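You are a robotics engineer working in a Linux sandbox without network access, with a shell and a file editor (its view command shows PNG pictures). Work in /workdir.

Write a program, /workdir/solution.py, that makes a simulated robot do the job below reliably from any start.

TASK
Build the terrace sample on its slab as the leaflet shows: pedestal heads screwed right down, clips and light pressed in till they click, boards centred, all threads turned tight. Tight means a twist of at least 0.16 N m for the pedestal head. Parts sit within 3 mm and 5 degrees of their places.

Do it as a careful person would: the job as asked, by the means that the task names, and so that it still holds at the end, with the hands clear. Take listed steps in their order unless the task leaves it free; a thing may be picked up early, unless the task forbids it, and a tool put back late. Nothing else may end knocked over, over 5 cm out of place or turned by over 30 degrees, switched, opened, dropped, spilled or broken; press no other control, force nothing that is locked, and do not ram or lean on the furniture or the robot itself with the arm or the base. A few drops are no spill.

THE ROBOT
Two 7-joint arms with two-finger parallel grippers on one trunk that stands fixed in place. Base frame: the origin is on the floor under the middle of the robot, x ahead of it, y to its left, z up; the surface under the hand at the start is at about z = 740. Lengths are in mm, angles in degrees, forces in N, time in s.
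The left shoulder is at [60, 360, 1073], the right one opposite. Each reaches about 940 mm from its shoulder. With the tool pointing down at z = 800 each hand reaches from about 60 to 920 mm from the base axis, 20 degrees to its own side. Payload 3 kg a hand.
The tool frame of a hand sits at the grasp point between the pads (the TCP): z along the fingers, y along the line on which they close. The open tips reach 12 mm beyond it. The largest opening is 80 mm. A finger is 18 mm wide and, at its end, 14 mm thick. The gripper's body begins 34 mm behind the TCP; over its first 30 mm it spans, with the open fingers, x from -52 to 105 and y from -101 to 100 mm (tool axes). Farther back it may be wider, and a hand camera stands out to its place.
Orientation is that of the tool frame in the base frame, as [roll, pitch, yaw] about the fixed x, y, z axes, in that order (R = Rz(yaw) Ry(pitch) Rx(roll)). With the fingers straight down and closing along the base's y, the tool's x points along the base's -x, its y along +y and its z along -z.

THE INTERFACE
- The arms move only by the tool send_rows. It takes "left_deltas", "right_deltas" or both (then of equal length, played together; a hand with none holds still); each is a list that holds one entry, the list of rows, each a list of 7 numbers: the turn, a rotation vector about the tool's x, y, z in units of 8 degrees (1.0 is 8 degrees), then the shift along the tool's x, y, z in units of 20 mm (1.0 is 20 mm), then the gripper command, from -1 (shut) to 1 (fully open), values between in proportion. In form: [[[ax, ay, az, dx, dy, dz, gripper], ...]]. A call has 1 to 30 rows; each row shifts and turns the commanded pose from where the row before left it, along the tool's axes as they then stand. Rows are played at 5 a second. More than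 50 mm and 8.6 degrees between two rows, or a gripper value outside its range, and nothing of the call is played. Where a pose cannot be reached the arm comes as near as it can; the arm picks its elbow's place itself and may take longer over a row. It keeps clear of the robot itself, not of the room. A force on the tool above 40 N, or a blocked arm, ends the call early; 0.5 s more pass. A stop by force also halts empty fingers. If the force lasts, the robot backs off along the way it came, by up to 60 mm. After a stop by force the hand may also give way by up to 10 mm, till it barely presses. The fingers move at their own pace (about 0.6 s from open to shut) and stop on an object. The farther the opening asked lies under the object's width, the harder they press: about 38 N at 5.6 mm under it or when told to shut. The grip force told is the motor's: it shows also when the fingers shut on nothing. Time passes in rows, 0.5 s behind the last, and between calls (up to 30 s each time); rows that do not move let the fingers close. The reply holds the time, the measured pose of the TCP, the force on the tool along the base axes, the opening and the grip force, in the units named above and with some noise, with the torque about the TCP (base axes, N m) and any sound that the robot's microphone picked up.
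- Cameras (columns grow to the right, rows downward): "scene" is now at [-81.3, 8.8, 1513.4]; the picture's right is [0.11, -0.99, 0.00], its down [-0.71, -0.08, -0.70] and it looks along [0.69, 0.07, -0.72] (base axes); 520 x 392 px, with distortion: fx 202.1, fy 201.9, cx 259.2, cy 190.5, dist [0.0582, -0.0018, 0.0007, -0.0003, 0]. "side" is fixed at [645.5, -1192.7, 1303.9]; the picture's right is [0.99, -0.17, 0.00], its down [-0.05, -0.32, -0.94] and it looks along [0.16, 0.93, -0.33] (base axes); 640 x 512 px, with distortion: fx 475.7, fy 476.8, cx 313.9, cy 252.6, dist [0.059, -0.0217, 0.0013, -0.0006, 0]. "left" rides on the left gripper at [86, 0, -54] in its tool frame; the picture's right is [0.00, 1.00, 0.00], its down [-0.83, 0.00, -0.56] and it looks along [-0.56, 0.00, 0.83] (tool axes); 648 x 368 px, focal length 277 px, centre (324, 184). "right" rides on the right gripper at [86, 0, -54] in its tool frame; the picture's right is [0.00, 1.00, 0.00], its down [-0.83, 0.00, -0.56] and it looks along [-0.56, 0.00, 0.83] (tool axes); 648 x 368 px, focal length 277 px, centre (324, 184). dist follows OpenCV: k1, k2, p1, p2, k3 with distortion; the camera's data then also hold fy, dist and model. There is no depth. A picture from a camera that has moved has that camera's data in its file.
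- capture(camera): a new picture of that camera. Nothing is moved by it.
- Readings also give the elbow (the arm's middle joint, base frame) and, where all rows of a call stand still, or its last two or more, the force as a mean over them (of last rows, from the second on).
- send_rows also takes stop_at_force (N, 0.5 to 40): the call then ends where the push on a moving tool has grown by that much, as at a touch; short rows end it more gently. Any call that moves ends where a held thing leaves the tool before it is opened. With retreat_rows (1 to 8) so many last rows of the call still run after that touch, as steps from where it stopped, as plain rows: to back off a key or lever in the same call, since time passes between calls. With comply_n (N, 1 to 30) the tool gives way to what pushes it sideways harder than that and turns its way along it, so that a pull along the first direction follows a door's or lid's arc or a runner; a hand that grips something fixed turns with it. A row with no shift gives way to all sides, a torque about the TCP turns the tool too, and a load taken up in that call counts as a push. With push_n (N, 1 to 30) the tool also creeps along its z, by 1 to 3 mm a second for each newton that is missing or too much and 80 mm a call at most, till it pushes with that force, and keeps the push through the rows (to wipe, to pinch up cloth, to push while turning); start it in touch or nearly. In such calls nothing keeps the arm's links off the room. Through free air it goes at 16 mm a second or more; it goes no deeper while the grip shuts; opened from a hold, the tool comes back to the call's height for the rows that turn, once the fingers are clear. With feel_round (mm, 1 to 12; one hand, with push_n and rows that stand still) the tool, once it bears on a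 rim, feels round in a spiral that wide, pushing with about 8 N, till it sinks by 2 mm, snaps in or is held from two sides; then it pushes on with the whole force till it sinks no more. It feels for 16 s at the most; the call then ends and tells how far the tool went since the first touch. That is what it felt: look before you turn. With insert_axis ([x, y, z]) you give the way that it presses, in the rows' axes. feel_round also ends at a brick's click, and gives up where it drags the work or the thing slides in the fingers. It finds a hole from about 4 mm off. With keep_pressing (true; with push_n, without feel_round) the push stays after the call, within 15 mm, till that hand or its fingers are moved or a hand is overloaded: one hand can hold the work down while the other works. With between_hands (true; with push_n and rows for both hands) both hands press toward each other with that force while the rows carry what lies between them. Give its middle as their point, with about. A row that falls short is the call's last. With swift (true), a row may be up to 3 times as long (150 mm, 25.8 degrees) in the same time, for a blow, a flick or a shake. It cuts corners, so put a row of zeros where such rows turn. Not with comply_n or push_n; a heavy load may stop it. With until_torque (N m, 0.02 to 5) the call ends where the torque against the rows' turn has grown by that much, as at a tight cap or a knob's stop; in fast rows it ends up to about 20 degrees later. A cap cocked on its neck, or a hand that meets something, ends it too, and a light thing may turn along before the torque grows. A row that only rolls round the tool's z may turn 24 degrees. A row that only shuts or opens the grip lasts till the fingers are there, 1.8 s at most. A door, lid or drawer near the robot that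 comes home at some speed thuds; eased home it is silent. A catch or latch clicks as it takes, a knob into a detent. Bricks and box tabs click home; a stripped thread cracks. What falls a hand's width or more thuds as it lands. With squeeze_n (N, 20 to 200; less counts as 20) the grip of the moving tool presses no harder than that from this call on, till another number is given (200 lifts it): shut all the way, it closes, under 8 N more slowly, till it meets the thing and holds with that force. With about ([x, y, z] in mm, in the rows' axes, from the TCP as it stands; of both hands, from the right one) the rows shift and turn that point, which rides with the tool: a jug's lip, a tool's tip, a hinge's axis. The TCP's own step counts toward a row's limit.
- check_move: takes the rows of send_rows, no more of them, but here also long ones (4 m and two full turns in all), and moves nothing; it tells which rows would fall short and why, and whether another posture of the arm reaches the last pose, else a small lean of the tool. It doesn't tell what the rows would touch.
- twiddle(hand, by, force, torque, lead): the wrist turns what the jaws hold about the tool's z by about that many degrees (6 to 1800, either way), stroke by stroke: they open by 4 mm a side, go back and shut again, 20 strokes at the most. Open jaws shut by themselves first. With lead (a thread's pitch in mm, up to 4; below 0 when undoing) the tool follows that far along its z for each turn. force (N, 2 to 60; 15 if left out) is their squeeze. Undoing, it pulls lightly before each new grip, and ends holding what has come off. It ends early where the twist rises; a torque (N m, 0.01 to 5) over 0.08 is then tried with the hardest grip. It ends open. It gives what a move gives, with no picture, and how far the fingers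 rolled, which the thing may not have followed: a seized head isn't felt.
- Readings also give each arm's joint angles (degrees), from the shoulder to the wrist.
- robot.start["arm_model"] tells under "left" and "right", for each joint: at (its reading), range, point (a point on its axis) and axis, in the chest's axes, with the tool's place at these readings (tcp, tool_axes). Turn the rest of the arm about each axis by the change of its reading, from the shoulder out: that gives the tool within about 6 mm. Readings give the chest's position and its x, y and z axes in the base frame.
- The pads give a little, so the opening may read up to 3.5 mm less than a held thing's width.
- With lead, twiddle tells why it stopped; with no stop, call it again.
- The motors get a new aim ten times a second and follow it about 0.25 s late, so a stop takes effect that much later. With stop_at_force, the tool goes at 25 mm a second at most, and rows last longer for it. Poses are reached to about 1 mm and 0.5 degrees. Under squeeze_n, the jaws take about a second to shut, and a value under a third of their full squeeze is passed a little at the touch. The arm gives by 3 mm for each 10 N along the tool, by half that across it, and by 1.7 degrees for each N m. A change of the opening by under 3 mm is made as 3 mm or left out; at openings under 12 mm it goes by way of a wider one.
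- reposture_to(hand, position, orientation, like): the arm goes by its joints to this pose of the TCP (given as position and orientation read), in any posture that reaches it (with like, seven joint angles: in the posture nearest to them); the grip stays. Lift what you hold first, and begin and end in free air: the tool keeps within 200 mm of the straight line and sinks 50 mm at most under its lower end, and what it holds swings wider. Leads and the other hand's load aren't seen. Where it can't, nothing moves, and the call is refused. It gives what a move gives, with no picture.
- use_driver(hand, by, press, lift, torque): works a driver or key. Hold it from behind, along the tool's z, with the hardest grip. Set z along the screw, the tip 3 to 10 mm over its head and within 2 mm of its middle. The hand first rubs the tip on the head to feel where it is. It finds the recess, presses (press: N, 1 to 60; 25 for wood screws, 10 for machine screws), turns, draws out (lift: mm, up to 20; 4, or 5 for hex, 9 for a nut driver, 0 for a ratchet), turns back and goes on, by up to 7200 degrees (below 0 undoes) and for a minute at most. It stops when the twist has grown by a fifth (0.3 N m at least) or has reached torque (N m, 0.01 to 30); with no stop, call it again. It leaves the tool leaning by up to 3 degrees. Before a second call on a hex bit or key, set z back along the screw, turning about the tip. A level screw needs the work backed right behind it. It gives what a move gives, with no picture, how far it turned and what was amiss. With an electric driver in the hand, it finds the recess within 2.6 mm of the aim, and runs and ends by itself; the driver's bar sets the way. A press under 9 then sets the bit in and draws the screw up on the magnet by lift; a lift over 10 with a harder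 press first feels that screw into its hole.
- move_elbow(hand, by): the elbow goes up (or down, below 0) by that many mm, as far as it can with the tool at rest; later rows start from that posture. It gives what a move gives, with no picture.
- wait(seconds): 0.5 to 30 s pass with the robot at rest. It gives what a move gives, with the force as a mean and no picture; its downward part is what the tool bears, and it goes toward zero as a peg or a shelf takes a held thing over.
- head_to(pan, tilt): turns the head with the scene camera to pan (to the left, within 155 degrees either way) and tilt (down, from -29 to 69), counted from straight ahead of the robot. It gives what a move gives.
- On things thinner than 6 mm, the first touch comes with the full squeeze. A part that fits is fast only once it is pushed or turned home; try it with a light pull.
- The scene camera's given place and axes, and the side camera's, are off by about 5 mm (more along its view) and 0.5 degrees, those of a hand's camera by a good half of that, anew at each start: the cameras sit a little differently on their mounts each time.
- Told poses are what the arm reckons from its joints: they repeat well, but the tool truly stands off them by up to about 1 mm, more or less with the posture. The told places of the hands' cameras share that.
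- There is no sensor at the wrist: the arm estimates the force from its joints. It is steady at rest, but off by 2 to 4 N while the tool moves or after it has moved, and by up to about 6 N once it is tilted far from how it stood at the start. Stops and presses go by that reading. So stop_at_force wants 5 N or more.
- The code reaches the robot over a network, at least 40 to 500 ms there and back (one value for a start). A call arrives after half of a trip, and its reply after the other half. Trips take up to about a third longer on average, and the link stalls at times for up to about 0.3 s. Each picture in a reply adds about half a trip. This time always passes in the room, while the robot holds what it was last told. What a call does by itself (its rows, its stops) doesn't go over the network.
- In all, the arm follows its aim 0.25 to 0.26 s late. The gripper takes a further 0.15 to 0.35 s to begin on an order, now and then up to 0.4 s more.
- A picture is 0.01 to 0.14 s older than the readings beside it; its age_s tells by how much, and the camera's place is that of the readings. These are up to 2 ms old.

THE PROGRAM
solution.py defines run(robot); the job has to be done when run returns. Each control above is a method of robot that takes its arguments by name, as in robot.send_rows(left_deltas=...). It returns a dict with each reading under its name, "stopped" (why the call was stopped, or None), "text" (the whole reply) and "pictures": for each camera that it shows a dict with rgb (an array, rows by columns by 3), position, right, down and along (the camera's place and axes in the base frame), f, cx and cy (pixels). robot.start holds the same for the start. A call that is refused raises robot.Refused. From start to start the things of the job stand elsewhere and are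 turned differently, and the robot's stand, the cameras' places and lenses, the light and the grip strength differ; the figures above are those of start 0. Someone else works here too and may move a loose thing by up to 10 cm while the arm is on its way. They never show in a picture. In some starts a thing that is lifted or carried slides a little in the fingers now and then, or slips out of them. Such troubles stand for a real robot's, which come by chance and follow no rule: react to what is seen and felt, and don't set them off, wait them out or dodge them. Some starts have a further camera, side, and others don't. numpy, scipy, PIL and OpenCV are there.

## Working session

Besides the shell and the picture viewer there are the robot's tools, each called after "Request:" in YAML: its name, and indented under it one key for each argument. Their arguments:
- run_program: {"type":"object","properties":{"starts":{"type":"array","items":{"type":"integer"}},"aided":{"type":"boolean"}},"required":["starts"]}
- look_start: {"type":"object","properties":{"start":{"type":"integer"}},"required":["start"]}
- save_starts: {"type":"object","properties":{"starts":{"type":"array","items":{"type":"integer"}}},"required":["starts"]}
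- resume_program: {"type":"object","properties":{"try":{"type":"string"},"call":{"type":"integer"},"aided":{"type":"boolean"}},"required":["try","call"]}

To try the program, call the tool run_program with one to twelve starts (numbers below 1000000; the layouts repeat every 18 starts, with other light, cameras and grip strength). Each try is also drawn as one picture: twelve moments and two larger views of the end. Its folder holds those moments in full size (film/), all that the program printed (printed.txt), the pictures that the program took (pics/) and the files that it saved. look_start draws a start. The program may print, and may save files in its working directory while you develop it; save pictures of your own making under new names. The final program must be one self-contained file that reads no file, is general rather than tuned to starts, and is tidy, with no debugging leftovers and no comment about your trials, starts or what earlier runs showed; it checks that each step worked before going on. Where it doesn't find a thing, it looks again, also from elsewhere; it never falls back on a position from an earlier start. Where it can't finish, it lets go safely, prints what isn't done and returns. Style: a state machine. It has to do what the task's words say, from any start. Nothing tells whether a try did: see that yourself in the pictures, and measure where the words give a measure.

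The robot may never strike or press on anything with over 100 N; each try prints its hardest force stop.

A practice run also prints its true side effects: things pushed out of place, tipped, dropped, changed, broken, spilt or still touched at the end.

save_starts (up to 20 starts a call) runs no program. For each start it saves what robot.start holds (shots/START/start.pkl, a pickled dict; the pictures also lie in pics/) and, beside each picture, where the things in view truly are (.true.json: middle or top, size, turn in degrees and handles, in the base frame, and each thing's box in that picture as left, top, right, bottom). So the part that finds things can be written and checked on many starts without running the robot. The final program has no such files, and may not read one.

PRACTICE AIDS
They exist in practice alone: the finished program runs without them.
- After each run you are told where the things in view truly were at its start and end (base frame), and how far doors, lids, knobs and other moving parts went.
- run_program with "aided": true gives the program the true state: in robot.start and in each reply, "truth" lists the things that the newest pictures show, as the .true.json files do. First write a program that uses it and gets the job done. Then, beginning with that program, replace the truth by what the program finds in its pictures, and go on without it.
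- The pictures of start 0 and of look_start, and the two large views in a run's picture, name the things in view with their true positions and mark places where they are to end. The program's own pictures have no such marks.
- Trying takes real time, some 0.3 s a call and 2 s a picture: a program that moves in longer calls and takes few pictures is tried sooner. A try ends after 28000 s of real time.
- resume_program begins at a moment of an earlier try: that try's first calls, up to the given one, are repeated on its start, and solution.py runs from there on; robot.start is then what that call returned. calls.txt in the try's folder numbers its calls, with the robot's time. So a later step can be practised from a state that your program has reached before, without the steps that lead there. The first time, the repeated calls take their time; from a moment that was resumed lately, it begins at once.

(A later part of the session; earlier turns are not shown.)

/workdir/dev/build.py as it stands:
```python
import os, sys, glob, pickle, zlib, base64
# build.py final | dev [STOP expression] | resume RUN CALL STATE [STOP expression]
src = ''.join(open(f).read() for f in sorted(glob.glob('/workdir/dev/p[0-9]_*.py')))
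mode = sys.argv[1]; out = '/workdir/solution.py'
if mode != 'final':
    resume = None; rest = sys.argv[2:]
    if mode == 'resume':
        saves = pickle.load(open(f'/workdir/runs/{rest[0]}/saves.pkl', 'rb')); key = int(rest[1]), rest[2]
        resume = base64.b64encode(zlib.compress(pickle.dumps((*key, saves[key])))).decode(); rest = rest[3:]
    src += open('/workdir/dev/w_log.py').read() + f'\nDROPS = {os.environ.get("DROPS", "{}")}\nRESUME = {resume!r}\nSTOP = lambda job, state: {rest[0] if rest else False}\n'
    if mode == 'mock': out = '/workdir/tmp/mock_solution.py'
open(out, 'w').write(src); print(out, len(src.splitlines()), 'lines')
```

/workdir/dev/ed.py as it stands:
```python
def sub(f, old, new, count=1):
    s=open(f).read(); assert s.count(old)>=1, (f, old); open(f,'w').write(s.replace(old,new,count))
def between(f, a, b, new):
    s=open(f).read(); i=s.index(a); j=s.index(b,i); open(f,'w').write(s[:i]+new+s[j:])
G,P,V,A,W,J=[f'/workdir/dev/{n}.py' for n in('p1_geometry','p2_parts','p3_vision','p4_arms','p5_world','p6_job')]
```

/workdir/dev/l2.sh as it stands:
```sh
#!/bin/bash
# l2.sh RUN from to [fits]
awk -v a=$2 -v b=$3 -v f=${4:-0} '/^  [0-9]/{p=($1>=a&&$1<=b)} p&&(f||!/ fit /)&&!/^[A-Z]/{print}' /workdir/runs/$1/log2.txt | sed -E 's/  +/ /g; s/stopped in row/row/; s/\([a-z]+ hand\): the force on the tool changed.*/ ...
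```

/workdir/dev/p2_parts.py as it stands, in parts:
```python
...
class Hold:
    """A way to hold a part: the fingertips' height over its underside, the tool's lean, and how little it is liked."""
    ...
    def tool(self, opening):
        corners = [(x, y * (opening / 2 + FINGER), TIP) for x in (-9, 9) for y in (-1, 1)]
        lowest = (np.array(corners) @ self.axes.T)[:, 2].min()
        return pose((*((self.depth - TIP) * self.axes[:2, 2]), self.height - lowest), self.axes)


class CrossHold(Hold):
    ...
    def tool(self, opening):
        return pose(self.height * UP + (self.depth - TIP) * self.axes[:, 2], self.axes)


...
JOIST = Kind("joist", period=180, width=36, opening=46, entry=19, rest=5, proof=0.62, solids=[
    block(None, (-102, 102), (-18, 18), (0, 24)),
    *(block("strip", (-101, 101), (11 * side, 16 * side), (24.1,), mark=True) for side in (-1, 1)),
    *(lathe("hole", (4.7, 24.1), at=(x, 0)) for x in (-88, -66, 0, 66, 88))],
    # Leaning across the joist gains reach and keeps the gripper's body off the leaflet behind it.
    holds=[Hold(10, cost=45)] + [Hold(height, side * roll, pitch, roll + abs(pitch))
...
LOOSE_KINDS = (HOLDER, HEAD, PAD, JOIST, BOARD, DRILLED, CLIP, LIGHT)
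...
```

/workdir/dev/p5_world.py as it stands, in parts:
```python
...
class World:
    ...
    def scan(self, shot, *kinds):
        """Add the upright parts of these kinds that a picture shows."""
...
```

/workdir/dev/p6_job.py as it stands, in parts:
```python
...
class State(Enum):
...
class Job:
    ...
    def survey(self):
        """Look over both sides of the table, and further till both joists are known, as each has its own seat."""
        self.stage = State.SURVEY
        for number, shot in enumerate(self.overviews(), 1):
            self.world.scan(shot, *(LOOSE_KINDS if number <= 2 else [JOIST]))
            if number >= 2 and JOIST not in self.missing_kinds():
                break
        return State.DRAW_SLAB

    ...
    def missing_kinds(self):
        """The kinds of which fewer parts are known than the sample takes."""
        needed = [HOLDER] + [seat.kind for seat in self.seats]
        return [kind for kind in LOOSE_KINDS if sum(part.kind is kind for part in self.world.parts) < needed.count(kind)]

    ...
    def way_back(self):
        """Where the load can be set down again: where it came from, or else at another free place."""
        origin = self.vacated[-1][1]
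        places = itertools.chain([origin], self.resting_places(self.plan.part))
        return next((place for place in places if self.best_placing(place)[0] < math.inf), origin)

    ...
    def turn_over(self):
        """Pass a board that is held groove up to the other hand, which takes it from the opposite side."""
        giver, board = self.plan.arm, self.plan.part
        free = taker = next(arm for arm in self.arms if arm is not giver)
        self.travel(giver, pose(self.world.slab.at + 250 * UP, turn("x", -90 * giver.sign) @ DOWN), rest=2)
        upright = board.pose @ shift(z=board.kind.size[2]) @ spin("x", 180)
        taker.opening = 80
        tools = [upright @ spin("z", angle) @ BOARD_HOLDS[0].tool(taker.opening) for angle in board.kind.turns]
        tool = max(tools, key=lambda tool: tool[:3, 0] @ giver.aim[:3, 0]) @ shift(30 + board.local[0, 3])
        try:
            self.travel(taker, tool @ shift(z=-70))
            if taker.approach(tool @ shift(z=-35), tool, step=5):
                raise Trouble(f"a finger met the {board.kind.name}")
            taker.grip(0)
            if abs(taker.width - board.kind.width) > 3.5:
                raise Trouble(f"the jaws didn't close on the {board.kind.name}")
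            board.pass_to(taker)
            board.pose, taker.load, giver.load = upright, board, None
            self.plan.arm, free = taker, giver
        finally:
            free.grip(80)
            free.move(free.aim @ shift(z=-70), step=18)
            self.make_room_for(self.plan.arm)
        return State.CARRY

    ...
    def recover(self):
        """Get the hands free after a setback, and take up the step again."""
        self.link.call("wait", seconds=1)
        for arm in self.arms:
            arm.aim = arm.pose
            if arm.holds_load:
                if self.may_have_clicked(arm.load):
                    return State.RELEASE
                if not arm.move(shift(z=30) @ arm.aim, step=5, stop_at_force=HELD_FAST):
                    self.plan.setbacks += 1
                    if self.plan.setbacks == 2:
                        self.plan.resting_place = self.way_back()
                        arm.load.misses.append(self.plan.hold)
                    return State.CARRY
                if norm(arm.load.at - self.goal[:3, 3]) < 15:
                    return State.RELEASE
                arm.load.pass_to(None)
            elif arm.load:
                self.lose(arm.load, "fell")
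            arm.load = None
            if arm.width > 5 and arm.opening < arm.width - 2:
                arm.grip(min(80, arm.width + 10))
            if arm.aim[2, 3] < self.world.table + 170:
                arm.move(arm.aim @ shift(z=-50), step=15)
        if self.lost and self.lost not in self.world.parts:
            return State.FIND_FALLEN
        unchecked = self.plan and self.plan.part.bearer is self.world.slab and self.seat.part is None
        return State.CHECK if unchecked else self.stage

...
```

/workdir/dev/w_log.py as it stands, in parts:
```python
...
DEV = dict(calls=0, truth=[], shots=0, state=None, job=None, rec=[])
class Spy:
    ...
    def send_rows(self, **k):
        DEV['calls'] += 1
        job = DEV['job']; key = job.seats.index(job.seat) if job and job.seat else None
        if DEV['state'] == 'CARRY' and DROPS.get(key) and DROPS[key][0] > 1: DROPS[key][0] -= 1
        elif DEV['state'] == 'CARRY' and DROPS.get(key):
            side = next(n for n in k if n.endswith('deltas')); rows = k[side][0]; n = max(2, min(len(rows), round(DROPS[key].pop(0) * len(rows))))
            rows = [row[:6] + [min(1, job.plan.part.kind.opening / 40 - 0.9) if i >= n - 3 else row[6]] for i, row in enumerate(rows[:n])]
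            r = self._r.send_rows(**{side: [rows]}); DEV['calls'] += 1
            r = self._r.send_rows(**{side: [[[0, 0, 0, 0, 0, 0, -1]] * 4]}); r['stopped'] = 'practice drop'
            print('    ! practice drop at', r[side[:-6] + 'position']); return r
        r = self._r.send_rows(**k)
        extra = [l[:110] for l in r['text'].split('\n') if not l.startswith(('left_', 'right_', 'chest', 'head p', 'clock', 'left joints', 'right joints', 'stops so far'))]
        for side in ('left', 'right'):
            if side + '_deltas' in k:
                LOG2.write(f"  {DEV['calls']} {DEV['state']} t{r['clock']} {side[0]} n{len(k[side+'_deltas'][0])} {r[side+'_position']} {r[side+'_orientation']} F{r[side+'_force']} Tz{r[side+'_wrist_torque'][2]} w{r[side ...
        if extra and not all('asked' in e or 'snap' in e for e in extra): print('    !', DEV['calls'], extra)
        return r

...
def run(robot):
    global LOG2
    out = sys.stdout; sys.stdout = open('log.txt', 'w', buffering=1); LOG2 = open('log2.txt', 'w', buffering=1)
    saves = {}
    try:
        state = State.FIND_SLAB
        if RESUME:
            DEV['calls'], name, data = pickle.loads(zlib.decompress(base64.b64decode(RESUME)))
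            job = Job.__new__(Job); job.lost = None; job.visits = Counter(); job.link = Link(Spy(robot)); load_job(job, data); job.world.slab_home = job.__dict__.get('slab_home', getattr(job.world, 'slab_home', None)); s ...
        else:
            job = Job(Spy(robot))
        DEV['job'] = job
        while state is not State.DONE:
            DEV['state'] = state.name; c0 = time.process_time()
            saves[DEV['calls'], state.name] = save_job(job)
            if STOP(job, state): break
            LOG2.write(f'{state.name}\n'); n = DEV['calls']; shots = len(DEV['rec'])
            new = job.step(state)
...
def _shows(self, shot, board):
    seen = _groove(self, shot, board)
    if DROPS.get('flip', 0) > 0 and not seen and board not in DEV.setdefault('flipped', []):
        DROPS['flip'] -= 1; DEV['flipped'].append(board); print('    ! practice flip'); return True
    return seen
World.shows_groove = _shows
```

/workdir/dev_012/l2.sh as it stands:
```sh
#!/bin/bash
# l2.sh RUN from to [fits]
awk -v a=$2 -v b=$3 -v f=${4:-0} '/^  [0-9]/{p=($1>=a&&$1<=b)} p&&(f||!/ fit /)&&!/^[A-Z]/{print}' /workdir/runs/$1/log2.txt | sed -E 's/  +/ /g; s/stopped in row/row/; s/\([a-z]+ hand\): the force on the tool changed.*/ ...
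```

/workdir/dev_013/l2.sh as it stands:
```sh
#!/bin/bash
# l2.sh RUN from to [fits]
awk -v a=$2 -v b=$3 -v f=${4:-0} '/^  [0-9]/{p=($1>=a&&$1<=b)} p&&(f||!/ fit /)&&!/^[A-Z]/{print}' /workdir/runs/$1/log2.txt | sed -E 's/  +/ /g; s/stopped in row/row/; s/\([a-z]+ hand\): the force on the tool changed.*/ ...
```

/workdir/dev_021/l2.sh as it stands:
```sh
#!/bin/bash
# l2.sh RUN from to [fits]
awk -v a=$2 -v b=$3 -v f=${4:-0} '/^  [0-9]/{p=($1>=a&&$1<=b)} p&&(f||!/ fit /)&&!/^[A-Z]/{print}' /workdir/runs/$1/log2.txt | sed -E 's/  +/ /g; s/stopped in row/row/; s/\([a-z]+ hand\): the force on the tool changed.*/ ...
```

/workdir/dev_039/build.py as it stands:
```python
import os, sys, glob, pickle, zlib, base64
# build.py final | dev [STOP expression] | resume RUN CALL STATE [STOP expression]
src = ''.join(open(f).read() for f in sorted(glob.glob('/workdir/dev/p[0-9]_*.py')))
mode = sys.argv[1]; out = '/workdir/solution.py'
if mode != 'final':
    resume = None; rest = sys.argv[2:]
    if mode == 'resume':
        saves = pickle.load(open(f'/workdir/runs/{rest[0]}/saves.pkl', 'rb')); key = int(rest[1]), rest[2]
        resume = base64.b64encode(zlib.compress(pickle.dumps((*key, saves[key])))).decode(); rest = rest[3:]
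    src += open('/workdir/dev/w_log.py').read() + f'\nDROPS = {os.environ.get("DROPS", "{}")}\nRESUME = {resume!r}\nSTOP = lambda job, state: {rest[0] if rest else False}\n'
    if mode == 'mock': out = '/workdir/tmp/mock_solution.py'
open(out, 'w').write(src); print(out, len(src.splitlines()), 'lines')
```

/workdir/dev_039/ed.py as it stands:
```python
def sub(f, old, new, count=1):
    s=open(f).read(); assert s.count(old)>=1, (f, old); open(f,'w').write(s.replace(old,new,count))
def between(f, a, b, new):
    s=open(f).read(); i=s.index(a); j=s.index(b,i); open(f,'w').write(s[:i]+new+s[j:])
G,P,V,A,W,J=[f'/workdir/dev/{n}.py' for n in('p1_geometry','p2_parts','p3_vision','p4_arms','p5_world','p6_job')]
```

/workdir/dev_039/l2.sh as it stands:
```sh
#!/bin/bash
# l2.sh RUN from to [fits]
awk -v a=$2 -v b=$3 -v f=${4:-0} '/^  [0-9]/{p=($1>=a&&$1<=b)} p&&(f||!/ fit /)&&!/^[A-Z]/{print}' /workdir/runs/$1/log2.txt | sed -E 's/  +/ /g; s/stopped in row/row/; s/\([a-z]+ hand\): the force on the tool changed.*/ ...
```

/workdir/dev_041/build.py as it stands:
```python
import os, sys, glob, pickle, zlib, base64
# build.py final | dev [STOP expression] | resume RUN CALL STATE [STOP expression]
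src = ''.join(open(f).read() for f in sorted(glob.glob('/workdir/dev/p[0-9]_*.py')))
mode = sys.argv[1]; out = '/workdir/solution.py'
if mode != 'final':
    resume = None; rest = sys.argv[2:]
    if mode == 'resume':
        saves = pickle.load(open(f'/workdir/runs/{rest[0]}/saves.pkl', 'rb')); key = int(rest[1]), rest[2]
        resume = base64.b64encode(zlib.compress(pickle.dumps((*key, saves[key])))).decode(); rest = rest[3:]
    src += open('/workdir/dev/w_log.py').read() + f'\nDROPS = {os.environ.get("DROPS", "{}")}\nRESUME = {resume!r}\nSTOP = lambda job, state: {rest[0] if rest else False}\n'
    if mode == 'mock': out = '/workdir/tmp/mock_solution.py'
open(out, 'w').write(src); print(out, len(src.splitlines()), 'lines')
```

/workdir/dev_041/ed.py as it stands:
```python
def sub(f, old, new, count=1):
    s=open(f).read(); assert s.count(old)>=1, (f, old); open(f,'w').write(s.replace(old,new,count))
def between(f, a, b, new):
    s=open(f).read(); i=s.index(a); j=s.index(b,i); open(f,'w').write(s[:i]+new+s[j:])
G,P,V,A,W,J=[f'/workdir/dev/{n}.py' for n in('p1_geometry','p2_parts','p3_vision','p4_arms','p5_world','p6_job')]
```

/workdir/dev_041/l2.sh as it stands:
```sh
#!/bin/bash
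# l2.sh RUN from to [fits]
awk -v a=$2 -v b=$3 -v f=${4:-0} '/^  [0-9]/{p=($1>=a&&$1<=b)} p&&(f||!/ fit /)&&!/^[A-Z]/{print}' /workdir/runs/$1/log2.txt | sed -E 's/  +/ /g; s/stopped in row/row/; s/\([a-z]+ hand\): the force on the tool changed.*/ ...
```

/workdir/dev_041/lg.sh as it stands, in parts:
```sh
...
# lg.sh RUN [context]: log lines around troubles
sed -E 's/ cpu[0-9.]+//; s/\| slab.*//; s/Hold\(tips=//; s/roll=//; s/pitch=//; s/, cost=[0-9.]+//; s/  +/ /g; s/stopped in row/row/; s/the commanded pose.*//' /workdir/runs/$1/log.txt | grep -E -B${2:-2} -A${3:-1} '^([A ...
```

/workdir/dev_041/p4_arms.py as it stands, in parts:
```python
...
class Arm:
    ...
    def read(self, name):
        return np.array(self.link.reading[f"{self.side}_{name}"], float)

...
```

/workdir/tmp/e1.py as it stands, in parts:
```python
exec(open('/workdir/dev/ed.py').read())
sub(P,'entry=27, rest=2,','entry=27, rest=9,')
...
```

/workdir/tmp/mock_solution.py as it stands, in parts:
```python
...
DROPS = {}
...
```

```bash
cd /workdir && cat > tmp/e.py <<'E'
exec(open('/workdir/dev/ed.py').read())
sub(J,'''        """Look over both sides of the table, and further till both joists are known, as each has its own seat."""''',
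'''        """Look over the table. Both joists are sought longest, as each has its own seat."""''')
sub(J,'''            self.world.scan(shot, *(LOOSE_KINDS if number <= 2 else [JOIST]))
            if number >= 2 and JOIST not in self.missing_kinds():
                break
''','''            self.world.scan(shot, *(LOOSE_KINDS if number <= 2 else self.missing_kinds()))
            if not any(kind is JOIST or number < 4 for kind in self.missing_kinds()):
                break
''')
E
python3 tmp/e.py; DROPS="{'flip':3}" python3 dev/build.py dev
```

```text
/workdir/solution.py 2032 lines
```

Request:
run_program:
  starts: [241,250,240,231]
  aided: true

```text
start 241: the program ran to its end; ended at 1181 s after 655 calls; force stops 0; side effects: none; picture: runs/042_start241/film.png
truly, at the start (base frame, mm): pedestal slab middle [739.0, 75.0, 766.0], turned -96.0 degrees; joist pad middle [696.0, -297.0, 744.0], turned -94.0 degrees; joist pad middle [715.0, -360.0, 744.0], turned -83.0 degrees; joist pad middle [778.0, -292.0, 744.0], turned -88.0 degrees; joist pad middle [840.0, -386.0, 744.0], turned -87.0 degrees; aluminium joist middle [861.0, 417.0, 752.0], turned -13.0 degrees; aluminium joist middle [864.0, -240.0, 752.0], turned 0.0 degrees; reeded teak board middle [572.0, 380.0, 750.0], turned -88.0 degrees; drilled teak board middle [756.0, 368.0, 750.0], turned -89.0 degrees; reeded teak board middle [671.0, 393.0, 750.0], turned -89.0 degrees; pedestal head middle [701.0, -142.0, 766.0], turned -97.0 degrees; pedestal head middle [714.0, -225.0, 766.0], turned -85.0 degrees; pedestal head middle [780.0, -121.0, 766.0], turned -83.0 degrees; pedestal head middle [795.0, -220.0, 766.0], turned -95.0 degrees; board clip middle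 [589.0, -151.0, 754.0], turned -93.0 degrees; board clip middle [586.0, -199.0, 754.0], turned -93.0 degrees
truly, at the end (base frame, mm): pedestal slab middle [684.0, 75.0, 766.0], turned -96.0 degrees; joist pad middle [605.0, 164.0, 807.0], turned -55.0 degrees; joist pad middle [763.0, -14.0, 807.0], turned -162.0 degrees; joist pad middle [780.0, 146.0, 807.0], turned -48.0 degrees; joist pad middle [588.0, 5.0, 807.0], turned -54.0 degrees; aluminium joist middle [692.0, 154.0, 823.0], turned 84.0 degrees; aluminium joist middle [676.0, -4.0, 823.0], turned -96.0 degrees; reeded teak board middle [750.0, 68.0, 846.0], turned -96.0 degrees; drilled teak board middle [756.0, 374.0, 750.0], turned -89.0 degrees; reeded teak board middle [619.0, 82.0, 846.0], turned -96.0 degrees; pedestal head middle [780.0, 146.0, 804.0], turned -70.0 degrees; pedestal head middle [605.0, 164.0, 804.0], turned -32.0 degrees; pedestal head middle [588.0, 5.0, 804.0], turned -61.0 degrees; pedestal head middle [763.0, -14.0, 804.0], turned -52.0 degrees; board clip middle [692.0, 154.0, 837.0], turned -65.0 degrees; board clip middle [676.0, -4.0, 837.0], turned -83.0 degrees
202 log lines; last: [651] t1180 PARK>DONE cpu0.0
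CARRY: the pad left the fingers
CARRY: the pad left the fingers
CARRY: the right hand has no room at the drilled board's place
CARRY: the right hand has no room at the drilled board's place
CARRY: the left hand has no room at the drilled board's place
CARRY: the left hand has no room at the drilled board's place
CARRY: the left hand has no room at the drilled board's place
CARRY: the left hand has no room at the drilled board's place
CARRY: the left hand has no room at the drilled board's place
CARRY: the left hand has no room at the drilled board's place
CARRY: the left hand has no room at th

start 250: the program ran to its end; ended at 1207 s after 685 calls; force stops 2, the hardest at 40 N; side effects: none; picture: runs/042_start250/film.png
truly, at the start (base frame, mm): pedestal slab middle [739.0, 55.0, 766.0], turned -88.0 degrees; joist pad middle [702.0, -295.0, 744.0], turned -92.0 degrees; joist pad middle [695.0, -390.0, 744.0], turned -111.0 degrees; joist pad middle [762.0, -289.0, 744.0], turned -77.0 degrees; joist pad middle [781.0, -399.0, 744.0], turned -77.0 degrees; aluminium joist middle [864.0, 410.0, 752.0], turned 5.0 degrees; aluminium joist middle [849.0, -255.0, 752.0], turned -1.0 degrees; reeded teak board middle [589.0, 402.0, 750.0], turned -98.0 degrees; drilled teak board middle [758.0, 333.0, 750.0], turned -92.0 degrees; reeded teak board middle [680.0, 365.0, 750.0], turned -90.0 degrees; pedestal head middle [702.0, -130.0, 766.0], turned -90.0 degrees; pedestal head middle [702.0, -213.0, 766.0], turned -90.0 degrees; pedestal head middle [772.0, -137.0, 766.0], turned -88.0 degrees; pedestal head middle [782.0, -215.0, 766.0], turned -91.0 degrees; board clip middle [585.0, -151.0, 754.0], turned -99.0 degrees; board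 clip middle [578.0, -198.0, 754.0], turned -99.0 degrees
truly, at the end (base frame, mm): pedestal slab middle [720.0, 54.0, 766.0], turned -90.0 degrees; joist pad middle [632.0, -27.0, 807.0], turned -76.0 degrees; joist pad middle [632.0, 133.0, 807.0], turned -66.0 degrees; joist pad middle [807.0, 134.0, 807.0], turned -47.0 degrees; joist pad middle [808.0, -26.0, 807.0], turned -46.0 degrees; aluminium joist middle [719.0, 133.0, 823.0], turned 90.0 degrees; aluminium joist middle [719.0, -25.0, 823.0], turned -90.0 degrees; reeded teak board middle [785.0, 53.0, 846.0], turned -90.0 degrees; drilled teak board middle [719.0, 54.0, 846.0], turned -90.0 degrees; reeded teak board middle [653.0, 53.0, 846.0], turned -90.0 degrees; pedestal head middle [808.0, 134.0, 804.0], turned -77.0 degrees; pedestal head middle [808.0, -26.0, 804.0], turned -62.0 degrees; pedestal head middle [632.0, 134.0, 804.0], turned -57.0 degrees; pedestal head middle [632.0, -26.0, 804.0], turned -60.0 degrees; board clip middle [785.0, 133.0, 837.0], turned -100.0 degrees; board clip middle [719.0, 133.0, 837.0], turned -84.0 degrees
182 log lines; last: [684] t1207 PARK>DONE cpu0.0
GRASP: the right arm was stopped: stopped in row 1 (right hand): the force on the tool passed its limit at 40 N (the rea
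GRASP: the right arm was stopped: stopped in row 4 (right hand): the force on the tool passed its limit at 40 N (the rea
CARRY: the left hand has no room at the drilled board's place
CARRY: the left hand has no room at the drilled board's place

start 240: the program ran to its end; ended at 1435 s after 733 calls; force stops 0; side effects: none; picture: runs/042_start240/film.png
truly, at the start (base frame, mm): pedestal slab middle [754.0, 62.0, 766.0], turned -92.0 degrees; joist pad middle [711.0, -299.0, 744.0], turned -80.0 degrees; joist pad middle [590.0, -365.0, 744.0], turned -87.0 degrees; joist pad middle [802.0, -291.0, 744.0], turned -95.0 degrees; joist pad middle [798.0, -388.0, 744.0], turned -120.0 degrees; aluminium joist middle [851.0, 410.0, 752.0], turned -1.0 degrees; aluminium joist middle [891.0, -260.0, 752.0], turned -18.0 degrees; reeded teak board middle [572.0, 361.0, 750.0], turned -91.0 degrees; drilled teak board middle [761.0, 358.0, 750.0], turned -93.0 degrees; reeded teak board middle [663.0, 391.0, 750.0], turned -96.0 degrees; pedestal head middle [696.0, -130.0, 766.0], turned -101.0 degrees; pedestal head middle [689.0, -224.0, 766.0], turned -86.0 degrees; pedestal head middle [795.0, -122.0, 766.0], turned -86.0 degrees; pedestal head middle [793.0, -215.0, 766.0], turned -94.0 degrees; board clip middle [568.0, -135.0, 754.0], turned -95.0 degrees; board clip middle [564.0, -183.0, 754.0], turned -95.0 degrees
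truly, at the end (base frame, mm): pedestal slab middle [733.0, 61.0, 766.0], turned -93.0 degrees; joist pad middle [649.0, 144.0, 807.0], turned -53.0 degrees; joist pad middle [641.0, -14.0, 807.0], turned -59.0 degrees; joist pad middle [824.0, 137.0, 807.0], turned -52.0 degrees; joist pad middle [817.0, -22.0, 807.0], turned -93.0 degrees; aluminium joist middle [736.0, 140.0, 823.0], turned 87.0 degrees; aluminium joist middle [729.0, -18.0, 823.0], turned -93.0 degrees; reeded teak board middle [798.0, 58.0, 846.0], turned -93.0 degrees; drilled teak board middle [732.0, 62.0, 846.0], turned -93.0 degrees; reeded teak board middle [667.0, 63.0, 846.0], turned -93.0 degrees; pedestal head middle [825.0, 137.0, 804.0], turned -64.0 degrees; pedestal head middle [649.0, 145.0, 804.0], turned -43.0 degrees; pedestal head middle [642.0, -15.0, 804.0], turned -73.0 degrees; pedestal head middle [818.0, -23.0, 804.0], turned -66.0 degrees; board clip middle [802.0, 137.0, 837.0], turned -63.0 degrees; board clip middle [663.0, -15.0, 837.0], turned -82.0 degrees
176 log lines; last: [732] t1435 PARK>DONE cpu0.0
LOWER: the drilled board doesn't go into its place
LOWER: the drilled board doesn't go into its place

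start 231: the program ran to its end; ended at 1336 s after 665 calls; force stops 0; side effects: none; picture: runs/042_start231/film.png
truly, at the start (base frame, mm): pedestal slab middle [748.0, 60.0, 766.0], turned -87.0 degrees; joist pad middle [697.0, -296.0, 744.0], turned -113.0 degrees; joist pad middle [680.0, -396.0, 744.0], turned -116.0 degrees; joist pad middle [796.0, -280.0, 744.0], turned -91.0 degrees; joist pad middle [782.0, -349.0, 744.0], turned -54.0 degrees; aluminium joist middle [865.0, 399.0, 752.0], turned 8.0 degrees; aluminium joist middle [884.0, -267.0, 752.0], turned 12.0 degrees; reeded teak board middle [583.0, 390.0, 750.0], turned -87.0 degrees; drilled teak board middle [772.0, 367.0, 750.0], turned -95.0 degrees; reeded teak board middle [676.0, 385.0, 750.0], turned -85.0 degrees; pedestal head middle [710.0, -131.0, 766.0], turned -79.0 degrees; pedestal head middle [705.0, -223.0, 766.0], turned -98.0 degrees; pedestal head middle [786.0, -125.0, 766.0], turned -90.0 degrees; pedestal head middle [791.0, -214.0, 766.0], turned -93.0 degrees; board clip middle [564.0, -120.0, 754.0], turned -89.0 degrees; board clip middle [565.0, -168.0, 754.0], turned -89.0 degrees
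truly, at the end (base frame, mm): pedestal slab middle [729.0, 59.0, 766.0], turned -88.0 degrees; joist pad middle [639.0, 136.0, 807.0], turned -81.0 degrees; joist pad middle [815.0, 141.0, 807.0], turned -84.0 degrees; joist pad middle [818.0, -19.0, 807.0], turned -74.0 degrees; joist pad middle [643.0, -23.0, 807.0], turned -23.0 degrees; aluminium joist middle [726.0, 138.0, 823.0], turned 92.0 degrees; aluminium joist middle [730.0, -20.0, 823.0], turned -88.0 degrees; reeded teak board middle [662.0, 57.0, 846.0], turned -88.0 degrees; drilled teak board middle [727.0, 59.0, 846.0], turned -88.0 degrees; reeded teak board middle [793.0, 61.0, 846.0], turned -89.0 degrees; pedestal head middle [815.0, 141.0, 804.0], turned -79.0 degrees; pedestal head middle [639.0, 137.0, 804.0], turned -48.0 degrees; pedestal head middle [643.0, -23.0, 804.0], turned -71.0 degrees; pedestal head middle [819.0, -19.0, 804.0], turned -64.0 degrees; marker light middle [727.0, 59.0, 858.0], turned -58.0 degrees; clip holder middle [589.0, -200.0, 746.0], turned -89.0 degrees
168 log lines; last: [664] t1336 PARK>DONE cpu0.0
CARRY: the left hand has no room at the drilled board's place
CARRY: the left hand has no room at the drilled board's place
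```

```bash
cd /workdir && sed -n '/seat18/,$p' runs/042_start241/log.txt | sed -E 's/ cpu[0-9.]+//; s/\| slab.*//; s/  +/ /g' | cut -c1-210 | head -16; echo; sed -n '/seat18/,/seat19/p' runs/042_start250/log.txt | sed -E 's/ cpu[0-9.]+//; s/\| slab.*//; s/  +/ /g' | grep -v RECOVER | cut -c1-210 | head -24; echo; sed -n '/seat18/,/seat19/p' runs/042_start240/log.txt | sed -E 's/ cpu[0-9.]+//; s/\| slab.*//; s/  +/ /g' | grep -v RECOVER| cut -c1-210 | head -14
```

```text
[595] t1060 CHOOSE>SIGHT seat18 left drilled board [756.3 366.8 739.5] Hold(height=13, roll=0.0, pitch=0.0, cost=3, depth=5.0) turn 0 cost 17 
[595] t1067 SIGHT>GRASP drilled board [756.1 367. 739.3] err [ 0.1 -1. -0.3] dyaw -0.2 tilt 0.0/0
[598] t1075 GRASP>CARRY drilled board [756.8 366.7 759.1] err [ 0.8 -1.3 19.5] dyaw -0.2 tilt 0.0/0 inhand [ 0.2 -0.1 24.7] [ 0.2 0.2 -0.3] 
 ! practice flip
[604] t1078 CARRY>TURN_OVER drilled board [604.5 83. 903.6] err [-0.6 -2. -2. ] dyaw -0.2 tilt 0.6/0 inhand [-1.1 0.2 25.8] [-0.2 0.5 -0.2] 
[606] t1098 TURN_OVER>CARRY
CARRY: the right hand has no room at the drilled board's place
[614] t1098 CARRY>RECOVER
[614] t1102 RECOVER>CARRY
CARRY: the right hand has no room at the drilled board's place
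[616] t1102 CARRY>RECOVER
[616] t1106 RECOVER>CARRY
[618] t1111 CARRY>TURN_OVER drilled board [ 795.5 -140.2 809.1] err [ 4.6 -0.3 -1.5] dyaw 0.2 tilt 0.6/180 inhand [-29.1 -0.3 19.2] [-0.5 0.1 -0.1] 
[621] t1130 TURN_OVER>CARRY
CARRY: the left hand has no room at the drilled board's place
[629] t1130 CARRY>RECOVER

[562] t986 CHOOSE>SIGHT seat18 left drilled board [758.1 332.6 739.6] Hold(height=13, roll=0.0, pitch=0.0, cost=3, depth=5.0) turn 180 cost 17 
[562] t989 SIGHT>GRASP drilled board [757.9 333.1 739.5] err [-0.1 0.1 -0.1] dyaw 0.1 tilt 0.0/0
[564] t997 GRASP>CARRY drilled board [757.5 333. 759.4] err [-0.4 -0. 19.8] dyaw 0.0 tilt 0.1/0 inhand [-0.3 0. 24.2] [-0.1 -0.1 0.1] 
 ! practice flip
[570] t1001 CARRY>TURN_OVER drilled board [600.8 51.6 904.9] err [-0.3 -1.4 -0.7] dyaw -0.7 tilt 0.4/0 inhand [-1.4 -0. 24.4] [-0.6 0. 0.1] 
[572] t1021 TURN_OVER>CARRY
[580] t1026 CARRY>TURN_OVER drilled board [601.2 53.8 903.1] err [ 0.2 4.9 -1.5] dyaw 0.5 tilt 0.5/180 inhand [-27.7 -0.2 20.8] [-0.1 0.4 -0.6] 
[582] t1046 TURN_OVER>CARRY
CARRY: the left hand has no room at the drilled board's place
CARRY: the left hand has no room at the drilled board's place
[594] t1059 CARRY>LOWER drilled board [676.8 335.4 804.7] err [-0.2 -4.7 -1.9] dyaw 0.0 tilt 0.4/0 inhand [-2.1 -0.1 23.5] [ 0.1 0.4 -0.2] 
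[596] t1065 LOWER>RELEASE off [-0. -0.3 -0.8] F[ 1. -0.3 0.1]
[602] t1068 CHOOSE>SIGHT seat18 left drilled board [757.9 333.1 739.5] Hold(height=13, roll=0.0, pitch=0.0, cost=3, depth=5.0) turn 0 cost 47 
[602] t1071 SIGHT>GRASP drilled board [758.2 336.7 739.3] err [ 0.2 -0.3 -0.2] dyaw -0.0 tilt 0.0/0
[604] t1079 GRASP>CARRY drilled board [758.3 336.2 759.9] err [ 0.3 -0.8 20.4] dyaw -0.0 tilt 0.0/0 inhand [-0. 0.1 24.3] [-0.4 0.1 -0.2] 
[610] t1082 CARRY>LOWER drilled board [599.4 52.7 904.6] err [ 0.4 -1.3 -1. ] dyaw 0.2 tilt 0.1/0 inhand [-0.5 0.1 24.6] [-0.7 0.3 -0.2] 
[612] t1087 LOWER>RELEASE off [ 0.2 -0.4 8.6] F[-1.9 -0.5 1.9]
[618] t1104 CHECK>CHOOSE drilled board [680.1 53.1 834.8] err [ 0.1 -0.9 -0.8] dyaw 0.4 tilt 0.0/0 
[627] t1104 CHOOSE>SIGHT seat19 right light [ 587.6 -303.9 751.1] Hold(height=2, roll=0, pitch=0, cost=0, depth=5.0) turn 30 cost 0 

[570] t1111 CHOOSE>SIGHT seat18 left drilled board [761.9 358.8 740.5] Hold(height=13, roll=0.0, pitch=0.0, cost=3, depth=5.0) turn 180 cost 17 
 ~ 574 move_elbow [561.0, 449.6, 999.8] [98, 5, -109, 132, 6, 50, -15] 
 ~ 575 reposture_to [560.8, 449.6, 999.8] [-6, -1, -5, 132, 0, 50, -10] 
[570] t1131 SIGHT>GRASP drilled board [761.6 358.4 740.4] err [0.6 0.4 0.8] dyaw 0.7 tilt 0.0/0
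[577] t1140 GRASP>CARRY drilled board [761.6 358.6 760.9] err [ 0.6 0.6 21.3] dyaw 0.7 tilt 0.0/0 inhand [ 0.2 -0.1 25.5] [ 0.3 0. -0.1] 
 ! practice flip
[583] t1143 CARRY>TURN_OVER drilled board [603.2 66.2 905.5] err [ 0.1 -0.9 -0.1] dyaw 0.4 tilt 0.7/0 inhand [-1. -0.1 26.2] [-0.1 0.4 -0.1] 
[585] t1166 TURN_OVER>CARRY
[593] t1172 CARRY>TURN_OVER drilled board [604. 65.3 905.8] err [-1. 2.4 0.2] dyaw -0.0 tilt 0.7/179 inhand [-28.6 0.3 22.1] [ 0. 0.5 -0.3] 
[595] t1193 TURN_OVER>CARRY
[603] t1199 CARRY>LOWER drilled board [603.5 66.7 905.9] err [-0.5 -1.4 -0.7] dyaw 0.5 tilt 0.5/1 inhand [-2.9 -0.2 20.2] [ 0.4 0.4 -0.4] 
LOWER: the drilled board doesn't go into its place
[613] t1216 CARRY>LOWER drilled board [605.4 65.6 906.5] err [-0.6 -1.4 -0.1] dyaw 0.5 tilt 0.3/1 inhand [-3.1 -0.3 20.3] [ 0.4 0.5 -0.5] 
LOWER: the drilled board doesn't go into its place
```

```bash
cd /workdir && grep "TURN_OVER t" runs/042_start241/log2.txt | head -16 | sed -E 's/  +/ /g; s/TURN_OVER //' | cut -c1-170; grep -B4 -A1 "^GRASP: " runs/042_start250/log.txt | sed -E 's/ cpu[0-9.]+//; s/\| slab.*//; s/  +/ /g' | cut -c1-170
```

```text
 520 t907.2 l n25 [684.4, 74.8, 990.4] [-89.9, 0.1, 179.9] F[0.8, 4.5, 0.1] Tz0.06 w57.6 J[8, 36, 0, 102, 96, 85, -48] 
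 521 t910.4 r n12 [652.4, -14.8, 990.9] [90.1, 0.0, 179.9] F[-0.1, -4.4, -2.6] Tz0.11 w80.0 J[49, 40, -41, 108, 118, 98, -45] 
 522 t911.6 r n3 [652.0, 20.3, 990.9] [90.2, -0.1, 179.7] F[0.9, -6.1, -3.1] Tz0.3 w80.0 J[50, 40, -39, 106, 120, 94, -44] 
 523 t913.8 r n7 [653.6, 55.0, 991.2] [90.2, -0.1, 179.7] F[1.1, -4.6, -4.2] Tz0.29 w80.0 J[52, 42, -38, 103, 123, 91, -43] 
 524 t916.2 r n1 [654.0, 55.1, 990.2] [89.9, -0.2, 179.6] F[1.0, -3.5, -5.0] Tz0.27 w57.6 J[52, 42, -38, 103, 123, 92, -43] 
 525 t917.9 l n1 [684.1, 74.7, 990.7] [-89.9, 0.0, 179.9] F[-0.4, 3.5, 0.5] Tz0.03 w79.6 J[8, 35, 0, 102, 96, 85, -48] 
 526 t919.3 l n4 [684.3, 144.7, 990.3] [-89.9, 0.0, 179.9] F[0.6, 3.8, 2.1] Tz0.04 w79.6 J[2, 35, -2, 103, 91, 90, -48] 
 527 t922.2 l n11 [450.8, 479.1, 1000.5] [-179.7, 0.3, 179.7] F[0.9, 0.2, 2.1] Tz-0.07 w79.6 J[-6, -19, -12, 150, -5, 49, -14] 
 530 t933.0 r n23 [683.7, 76.6, 990.4] [90.0, -0.1, -179.8] F[0.1, -3.4, -2.5] Tz0.13 w57.6 J[48, 47, -34, 93, 123, 89, -40] 
 531 t935.9 l n11 [713.3, 167.5, 990.9] [-90.1, 0.2, -179.7] F[-0.4, 4.5, 0.1] Tz0.0 w79.6 J[1, 39, -3, 97, 90, 92, -46] 
 532 t937.2 l n3 [713.2, 132.5, 991.5] [-90.1, 0.3, -179.6] F[-0.9, 3.7, 1.8] Tz0.24 w79.6 J[3, 39, -1, 97, 92, 89, -46] 
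 533 t939.4 l n7 [714.2, 98.1, 990.2] [-90.1, 0.3, -179.6] F[-0.8, 5.5, 2.0] Tz0.1 w79.6 J[5, 39, 0, 96, 94, 86, -45] 
 534 t941.3 l n1 [714.3, 98.2, 990.6] [-90.1, 0.3, -179.6] F[-1.2, 5.0, 2.5] Tz0.12 w57.6 J[5, 39, 0, 96, 94, 86, -45] 
 535 t943.1 r n1 [683.3, 77.3, 989.4] [90.0, -0.1, -179.8] F[-0.1, -3.2, -2.5] Tz0.2 w79.6 J[48, 47, -34, 93, 123, 89, -40] 
 536 t944.7 r n4 [683.1, 7.2, 989.6] [90.0, -0.1, -179.8] F[1.2, -5.4, -2.6] Tz0.34 w79.6 J[45, 44, -36, 99, 119, 95, -42] 
 537 t948.0 r n12 [450.2, -479.8, 999.4] [179.8, 0.3, -179.9] F[0.2, 0.4, -0.4] Tz0.18 w79.6 J[30, -27, -47, 149, -24, 52, 2] 
[374] t686 CHECK>CHOOSE clip [679.9 134.4 835.4] err [-0.1 -0.6 0.4] tilt 0.0/0 
[376] t686 CHOOSE>SIGHT seat12 right clip [ 617.8 -253.6 751.6] Hold(height=2, roll=0, pitch=0, cost=0, depth=5.0) turn 30 cost 0 
[376] t692 SIGHT>GRASP clip [ 618.2 -253. 751.6] err [ -61.8 -388. -83.4] tilt 0.0/0
 ! 383 ['stopped in row 1 (right hand): the force on the tool passed its limit at 40 N (the readings are from after the']
GRASP: the right arm was stopped: stopped in row 1 (right hand): the force on the tool passed its limit at 40 N (the readings are from after the stop); the commanded pose
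[379] t698 GRASP>RECOVER w16.8
--
[452] t789 CHECK>CHOOSE clip [680.5 -25.2 835.1] err [ 0.5 -160.2 0.1] tilt 0.0/0 
[454] t789 CHOOSE>SIGHT seat15 right clip [ 619.8 -254.4 751.5] Hold(height=2, roll=0, pitch=-12, cost=12, depth=5.0) turn 30 cost 27 
[454] t792 SIGHT>GRASP clip [ 619.5 -254. 751.5] err [ -60.5 -389. -83.5] tilt 0.0/0
 ! 459 ['stopped in row 4 (right hand): the force on the tool passed its limit at 40 N (the readings are from after the']
GRASP: the right arm was stopped: stopped in row 4 (right hand): the force on the tool passed its limit at 40 N (the readings are from after the stop); the commanded pose
[456] t797 GRASP>RECOVER w29.9
```

```bash
cd /workdir && dev/l2.sh 042_start250 379 386; dev/l2.sh 042_start250 456 472; grep -A8 "^\[456\] t797" runs/042_start250/log.txt | sed -E 's/ cpu[0-9.]+//; s/\| slab.*//; s/  +/ /g' | cut -c1-170;  grep "SURVEY>" runs/042_*/log.txt | python3 -c "
import sys,re
for l in sys.stdin: print(l[14:17],l.split()[1],[len(re.findall(k+r'\[',l)) for k in ('head','pad','joist','board','clip','light','holder')])"
```

```text
 380 GRASP t694.2 r n3 [616.6, -253.2, 784.6] [-179.6, 0.0, -149.9] F[-0.3, -1.1, -0.1] Tz0.01 w29.9 J[21, 32, -9, 122, 10, 26, -26] 
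 381 GRASP t695.1 r n1 [616.3, -253.4, 784.4] [-179.5, 0.0, -149.9] F[-1.8, -1.2, -0.7] Tz0.01 w29.9 J[21, 32, -9, 122, 10, 26, -26] 
 382 GRASP t696.6 r n4 [618.8, -253.3, 765.5] [-179.6, 0.0, -149.8] F[-0.6, -0.8, 2.0] Tz0.1 w29.9 J[20, 35, -8, 121, 11, 25, -26] 
 383 GRASP t697.6 r n1 [618.7, -253.4, 765.6] [-179.6, 0.0, -149.8] F[0.5, 0.3, 0.1] Tz0.12 w16.8 J[20, 35, -8, 121, 11, 25, -27] ['row 1 (right hand): the force on the t
 385 RECOVER t700.5 r n1 [618.8, -253.7, 765.7] [-179.6, 0.0, -149.8] F[0.7, 0.1, -0.6] Tz0.12 w26.9 J[20, 35, -8, 121, 11, 25, -27] 
 386 RECOVER t702.0 r n4 [618.6, -252.7, 815.9] [-179.6, 0.0, -149.9] F[-1.1, -1.7, -0.2] Tz-0.01 w26.9 J[21, 28, -10, 123, 9, 30, -25] 
 457 GRASP t794.4 r n3 [615.1, -255.9, 785.7] [179.9, 12.1, -150.1] F[-0.6, -1.0, -0.8] Tz-0.04 w29.9 J[14, 30, -1, 129, 24, 10, -40] 
 458 GRASP t795.2 r n1 [614.9, -256.2, 785.4] [179.9, 12.1, -150.1] F[-1.0, -1.0, 0.2] Tz-0.01 w29.9 J[14, 30, -1, 129, 24, 10, -40] 
 459 GRASP t797.0 r n4 [618.4, -254.6, 766.5] [179.9, 12.0, -150.1] F[-0.4, -0.6, 0.3] Tz-0.08 w29.9 J[13, 34, 0, 127, 24, 8, -40] ['row 4 (right hand): the force on the 
 461 RECOVER t800.2 r n4 [609.2, -259.0, 815.6] [179.9, 12.1, -150.1] F[0.5, -1.0, -1.2] Tz0.03 w29.9 J[15, 25, -2, 132, 22, 13, -38] 
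 462 SIGHT t802.6 r n7 [631.8, -246.5, 830.5] [180.0, -12.1, -149.9] F[-2.4, -0.5, -0.5] Tz0.12 w29.9 J[26, 32, -14, 110, 5, 50, -21] 
 464 GRASP t804.5 r n3 [623.6, -252.0, 786.2] [179.9, -12.1, -150.0] F[-2.2, -1.0, -2.8] Tz0.12 w29.9 J[24, 36, -13, 112, 6, 45, -22] 
 465 GRASP t805.4 r n1 [623.4, -251.9, 786.4] [-180.0, -12.1, -149.9] F[-2.0, -0.8, -2.7] Tz0.13 w29.9 J[25, 36, -13, 112, 6, 45, -22] 
 466 GRASP t806.9 r n4 [620.0, -253.1, 767.2] [-180.0, -12.1, -150.0] F[-1.9, 0.4, 0.2] Tz0.19 w29.9 J[24, 38, -13, 112, 6, 43, -22] 
 467 GRASP t808.2 r n1 [620.0, -253.0, 767.2] [-180.0, -12.1, -150.0] F[-1.9, 0.3, 0.1] Tz0.21 w16.8 J[24, 38, -13, 112, 6, 43, -22] 
 468 GRASP t809.7 r n4 [620.8, -252.9, 787.1] [-180.0, -12.1, -149.9] F[-1.7, -1.8, -1.8] Tz0.04 w17.5 J[24, 36, -13, 112, 6, 44, -22] 
 469 CARRY t812.8 r n12 [616.0, -24.0, 920.8] [-180.0, -12.3, -134.1] F[-1.1, -1.9, 0.2] Tz0.13 w16.8 J[38, 34, -7, 91, 1, 67, -15] 
 471 LOWER t814.1 r n1 [615.8, -23.5, 894.4] [-180.0, -12.2, -134.2] F[-1.3, -0.5, 0.8] Tz0.16 w16.8 J[38, 36, -7, 92, 1, 64, -15] 
 472 LOWER t815.5 r n3 [615.7, -23.8, 867.1] [180.0, -12.3, -134.1] F[-0.4, -0.6, 0.2] Tz0.14 w16.8 J[37, 38, -6, 92, 1, 62, -15] 
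[456] t797 GRASP>RECOVER w29.9
[459] t800 RECOVER>CHOOSE
[461] t800 CHOOSE>SIGHT seat15 right clip [ 619.5 -254. 751.5] Hold(height=2, roll=0, pitch=12, cost=12, depth=5.0) turn 30 cost 42 
[461] t803 SIGHT>GRASP clip [ 618.7 -254.4 751.4] err [ -61.3 -389.4 -83.6] tilt 0.0/0
[463] t810 GRASP>CARRY w17.5
[468] t813 CARRY>LOWER clip [614.9 -25.8 904.9] err [ -65.1 -160.7 69.9] tilt 0.2/0 inhand [-1.4 -0.4 16. ] [ -0. -12.1 -0. ] 
[470] t818 LOWER>PRESS off [0. 0.3 0.6] F[-0.1 -1.1 -0.4]
[473] t822 PRESS>RELEASE off [ 0.4 0. -0.5] F[-0.7 -0.3 0.1]
[481] t827 CHECK>CHOOSE clip [614.7 -26. 835. ] err [ -65.3 -161. -0. ] tilt 0.0/0 
231 t59 [4, 4, 2, 3, 6, 1, 1]
240 t74 [4, 4, 2, 3, 6, 1, 1]
241 t38 [4, 4, 2, 3, 6, 1, 1]
250 t55 [4, 4, 2, 3, 6, 1, 1]
```

```bash
cd /workdir && cat > tmp/e.py <<'E'
exec(open('/workdir/dev/ed.py').read())
sub(J,'''BOARD_HOLDS[0].tool(taker.opening) for angle''','''Hold(self.plan.hold.height).tool(80) for angle''')
sub(J,'''                    if self.plan.setbacks == 2:''','''                    if self.plan.setbacks >= 2:''')
f='/workdir/dev/w_log.py'
sub(f,'''state = State[name]
''','''state = State[DROPS.get('state', name)]
''')
sub(f,'''    return seen
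World''','''    job = DEV['job']
    if DROPS.get('lay') and seen and board in DEV.get('flipped', []) and board not in DEV.setdefault('laid', []):
        DEV['laid'].append(board); job.plan.resting_place = job.way_back(); job.lost = board; print('    ! practice lay'); return False
    if seen and board not in DEV.setdefault('flipped', []): DEV['flipped'].append(board); DEV.setdefault('laid', []).append(board)
    return seen
World''')
E
python3 tmp/e.py; grep "seat16" runs/042_start241/log.txt | cut -c1-60; N=$(grep -m1 "seat16" runs/042_start241/log.txt | sed -E 's/^\[([0-9]+)\].*/\1/'); DROPS="{'flip':2,'lay':1,'state':'RECOVER'}" python3 dev/build.py resume 042_start241 $N CHOOSE
```

```text
[507] t880 CHOOSE>SIGHT cpu0.0 seat16 left board [571.1 381.
/workdir/solution.py 2036 lines
```

Request:
resume_program:
  try: "041_start241"
  call: 487
  aided: true

```text
start 241: the program ran to its end; ended at 1315 s after 278 calls; force stops 0; side effects: none; picture: runs/043_start241/film.png
truly, at the start (base frame, mm): pedestal slab middle [739.0, 75.0, 766.0], turned -96.0 degrees; joist pad middle [696.0, -297.0, 744.0], turned -94.0 degrees; joist pad middle [715.0, -360.0, 744.0], turned -83.0 degrees; joist pad middle [778.0, -292.0, 744.0], turned -88.0 degrees; joist pad middle [840.0, -386.0, 744.0], turned -87.0 degrees; aluminium joist middle [861.0, 417.0, 752.0], turned -13.0 degrees; aluminium joist middle [864.0, -240.0, 752.0], turned 0.0 degrees; reeded teak board middle [572.0, 380.0, 750.0], turned -88.0 degrees; drilled teak board middle [756.0, 368.0, 750.0], turned -89.0 degrees; reeded teak board middle [671.0, 393.0, 750.0], turned -89.0 degrees; pedestal head middle [701.0, -142.0, 766.0], turned -97.0 degrees; pedestal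 head middle [714.0, -225.0, 766.0], turned -85.0 degrees; pedestal head middle [780.0, -121.0, 766.0], turned -83.0 degrees; pedestal head middle [795.0, -220.0, 766.0], turned -95.0 degrees; board clip middle [589.0, -151.0, 754.0], turned -93.0 degrees; board clip middle [586.0, -199.0, 754.0], turned -93.0 degrees
truly, at the end (base frame, mm): pedestal slab middle [685.0, 76.0, 766.0], turned -95.0 degrees; joist pad middle [765.0, -11.0, 807.0], turned -114.0 degrees; joist pad middle [605.0, 164.0, 807.0], turned -29.0 degrees; joist pad middle [780.0, 148.0, 807.0], turned -46.0 degrees; joist pad middle [589.0, 5.0, 807.0], turned -62.0 degrees; aluminium joist middle [692.0, 157.0, 823.0], turned 85.0 degrees; aluminium joist middle [678.0, -3.0, 823.0], turned -95.0 degrees; reeded teak board middle [619.0, 81.0, 846.0], turned 85.0 degrees; drilled teak board middle [759.0, 374.0, 750.0], turned -89.0 degrees; reeded teak board middle [721.0, 63.0, 846.0], turned -72.0 degrees; pedestal head middle [780.0, 148.0, 804.0], turned -69.0 degrees; pedestal head middle [605.0, 164.0, 804.0], turned -35.0 degrees; pedestal head middle [590.0, 5.0, 804.0], turned -60.0 degrees; pedestal head middle [765.0, -12.0, 804.0], turned -73.0 degrees; board clip middle [692.0, 157.0, 837.0], turned -68.0 degrees; board clip middle [744.0, -9.0, 837.0], turned -81.0 degrees
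115 log lines; last: [781] t1315 PARK>DONE cpu0.0
GRASP: the board has been moved
GRASP: the board has been moved
GRASP: the board has been moved
GRASP: the board has been moved
GRASP: the drilled board has been moved
GRASP: the drilled board has been moved
CARRY: the slab can't be made out
CARRY: the slab can't be made out
CARRY: the slab can't be made out
CARRY: the slab can't be made out
CARRY: the slab can't be made out
CARRY: the slab can't be made out
CARRY: the slab can't be made out
CARRY: the slab can't be made out
Not done: drilled board, light
```

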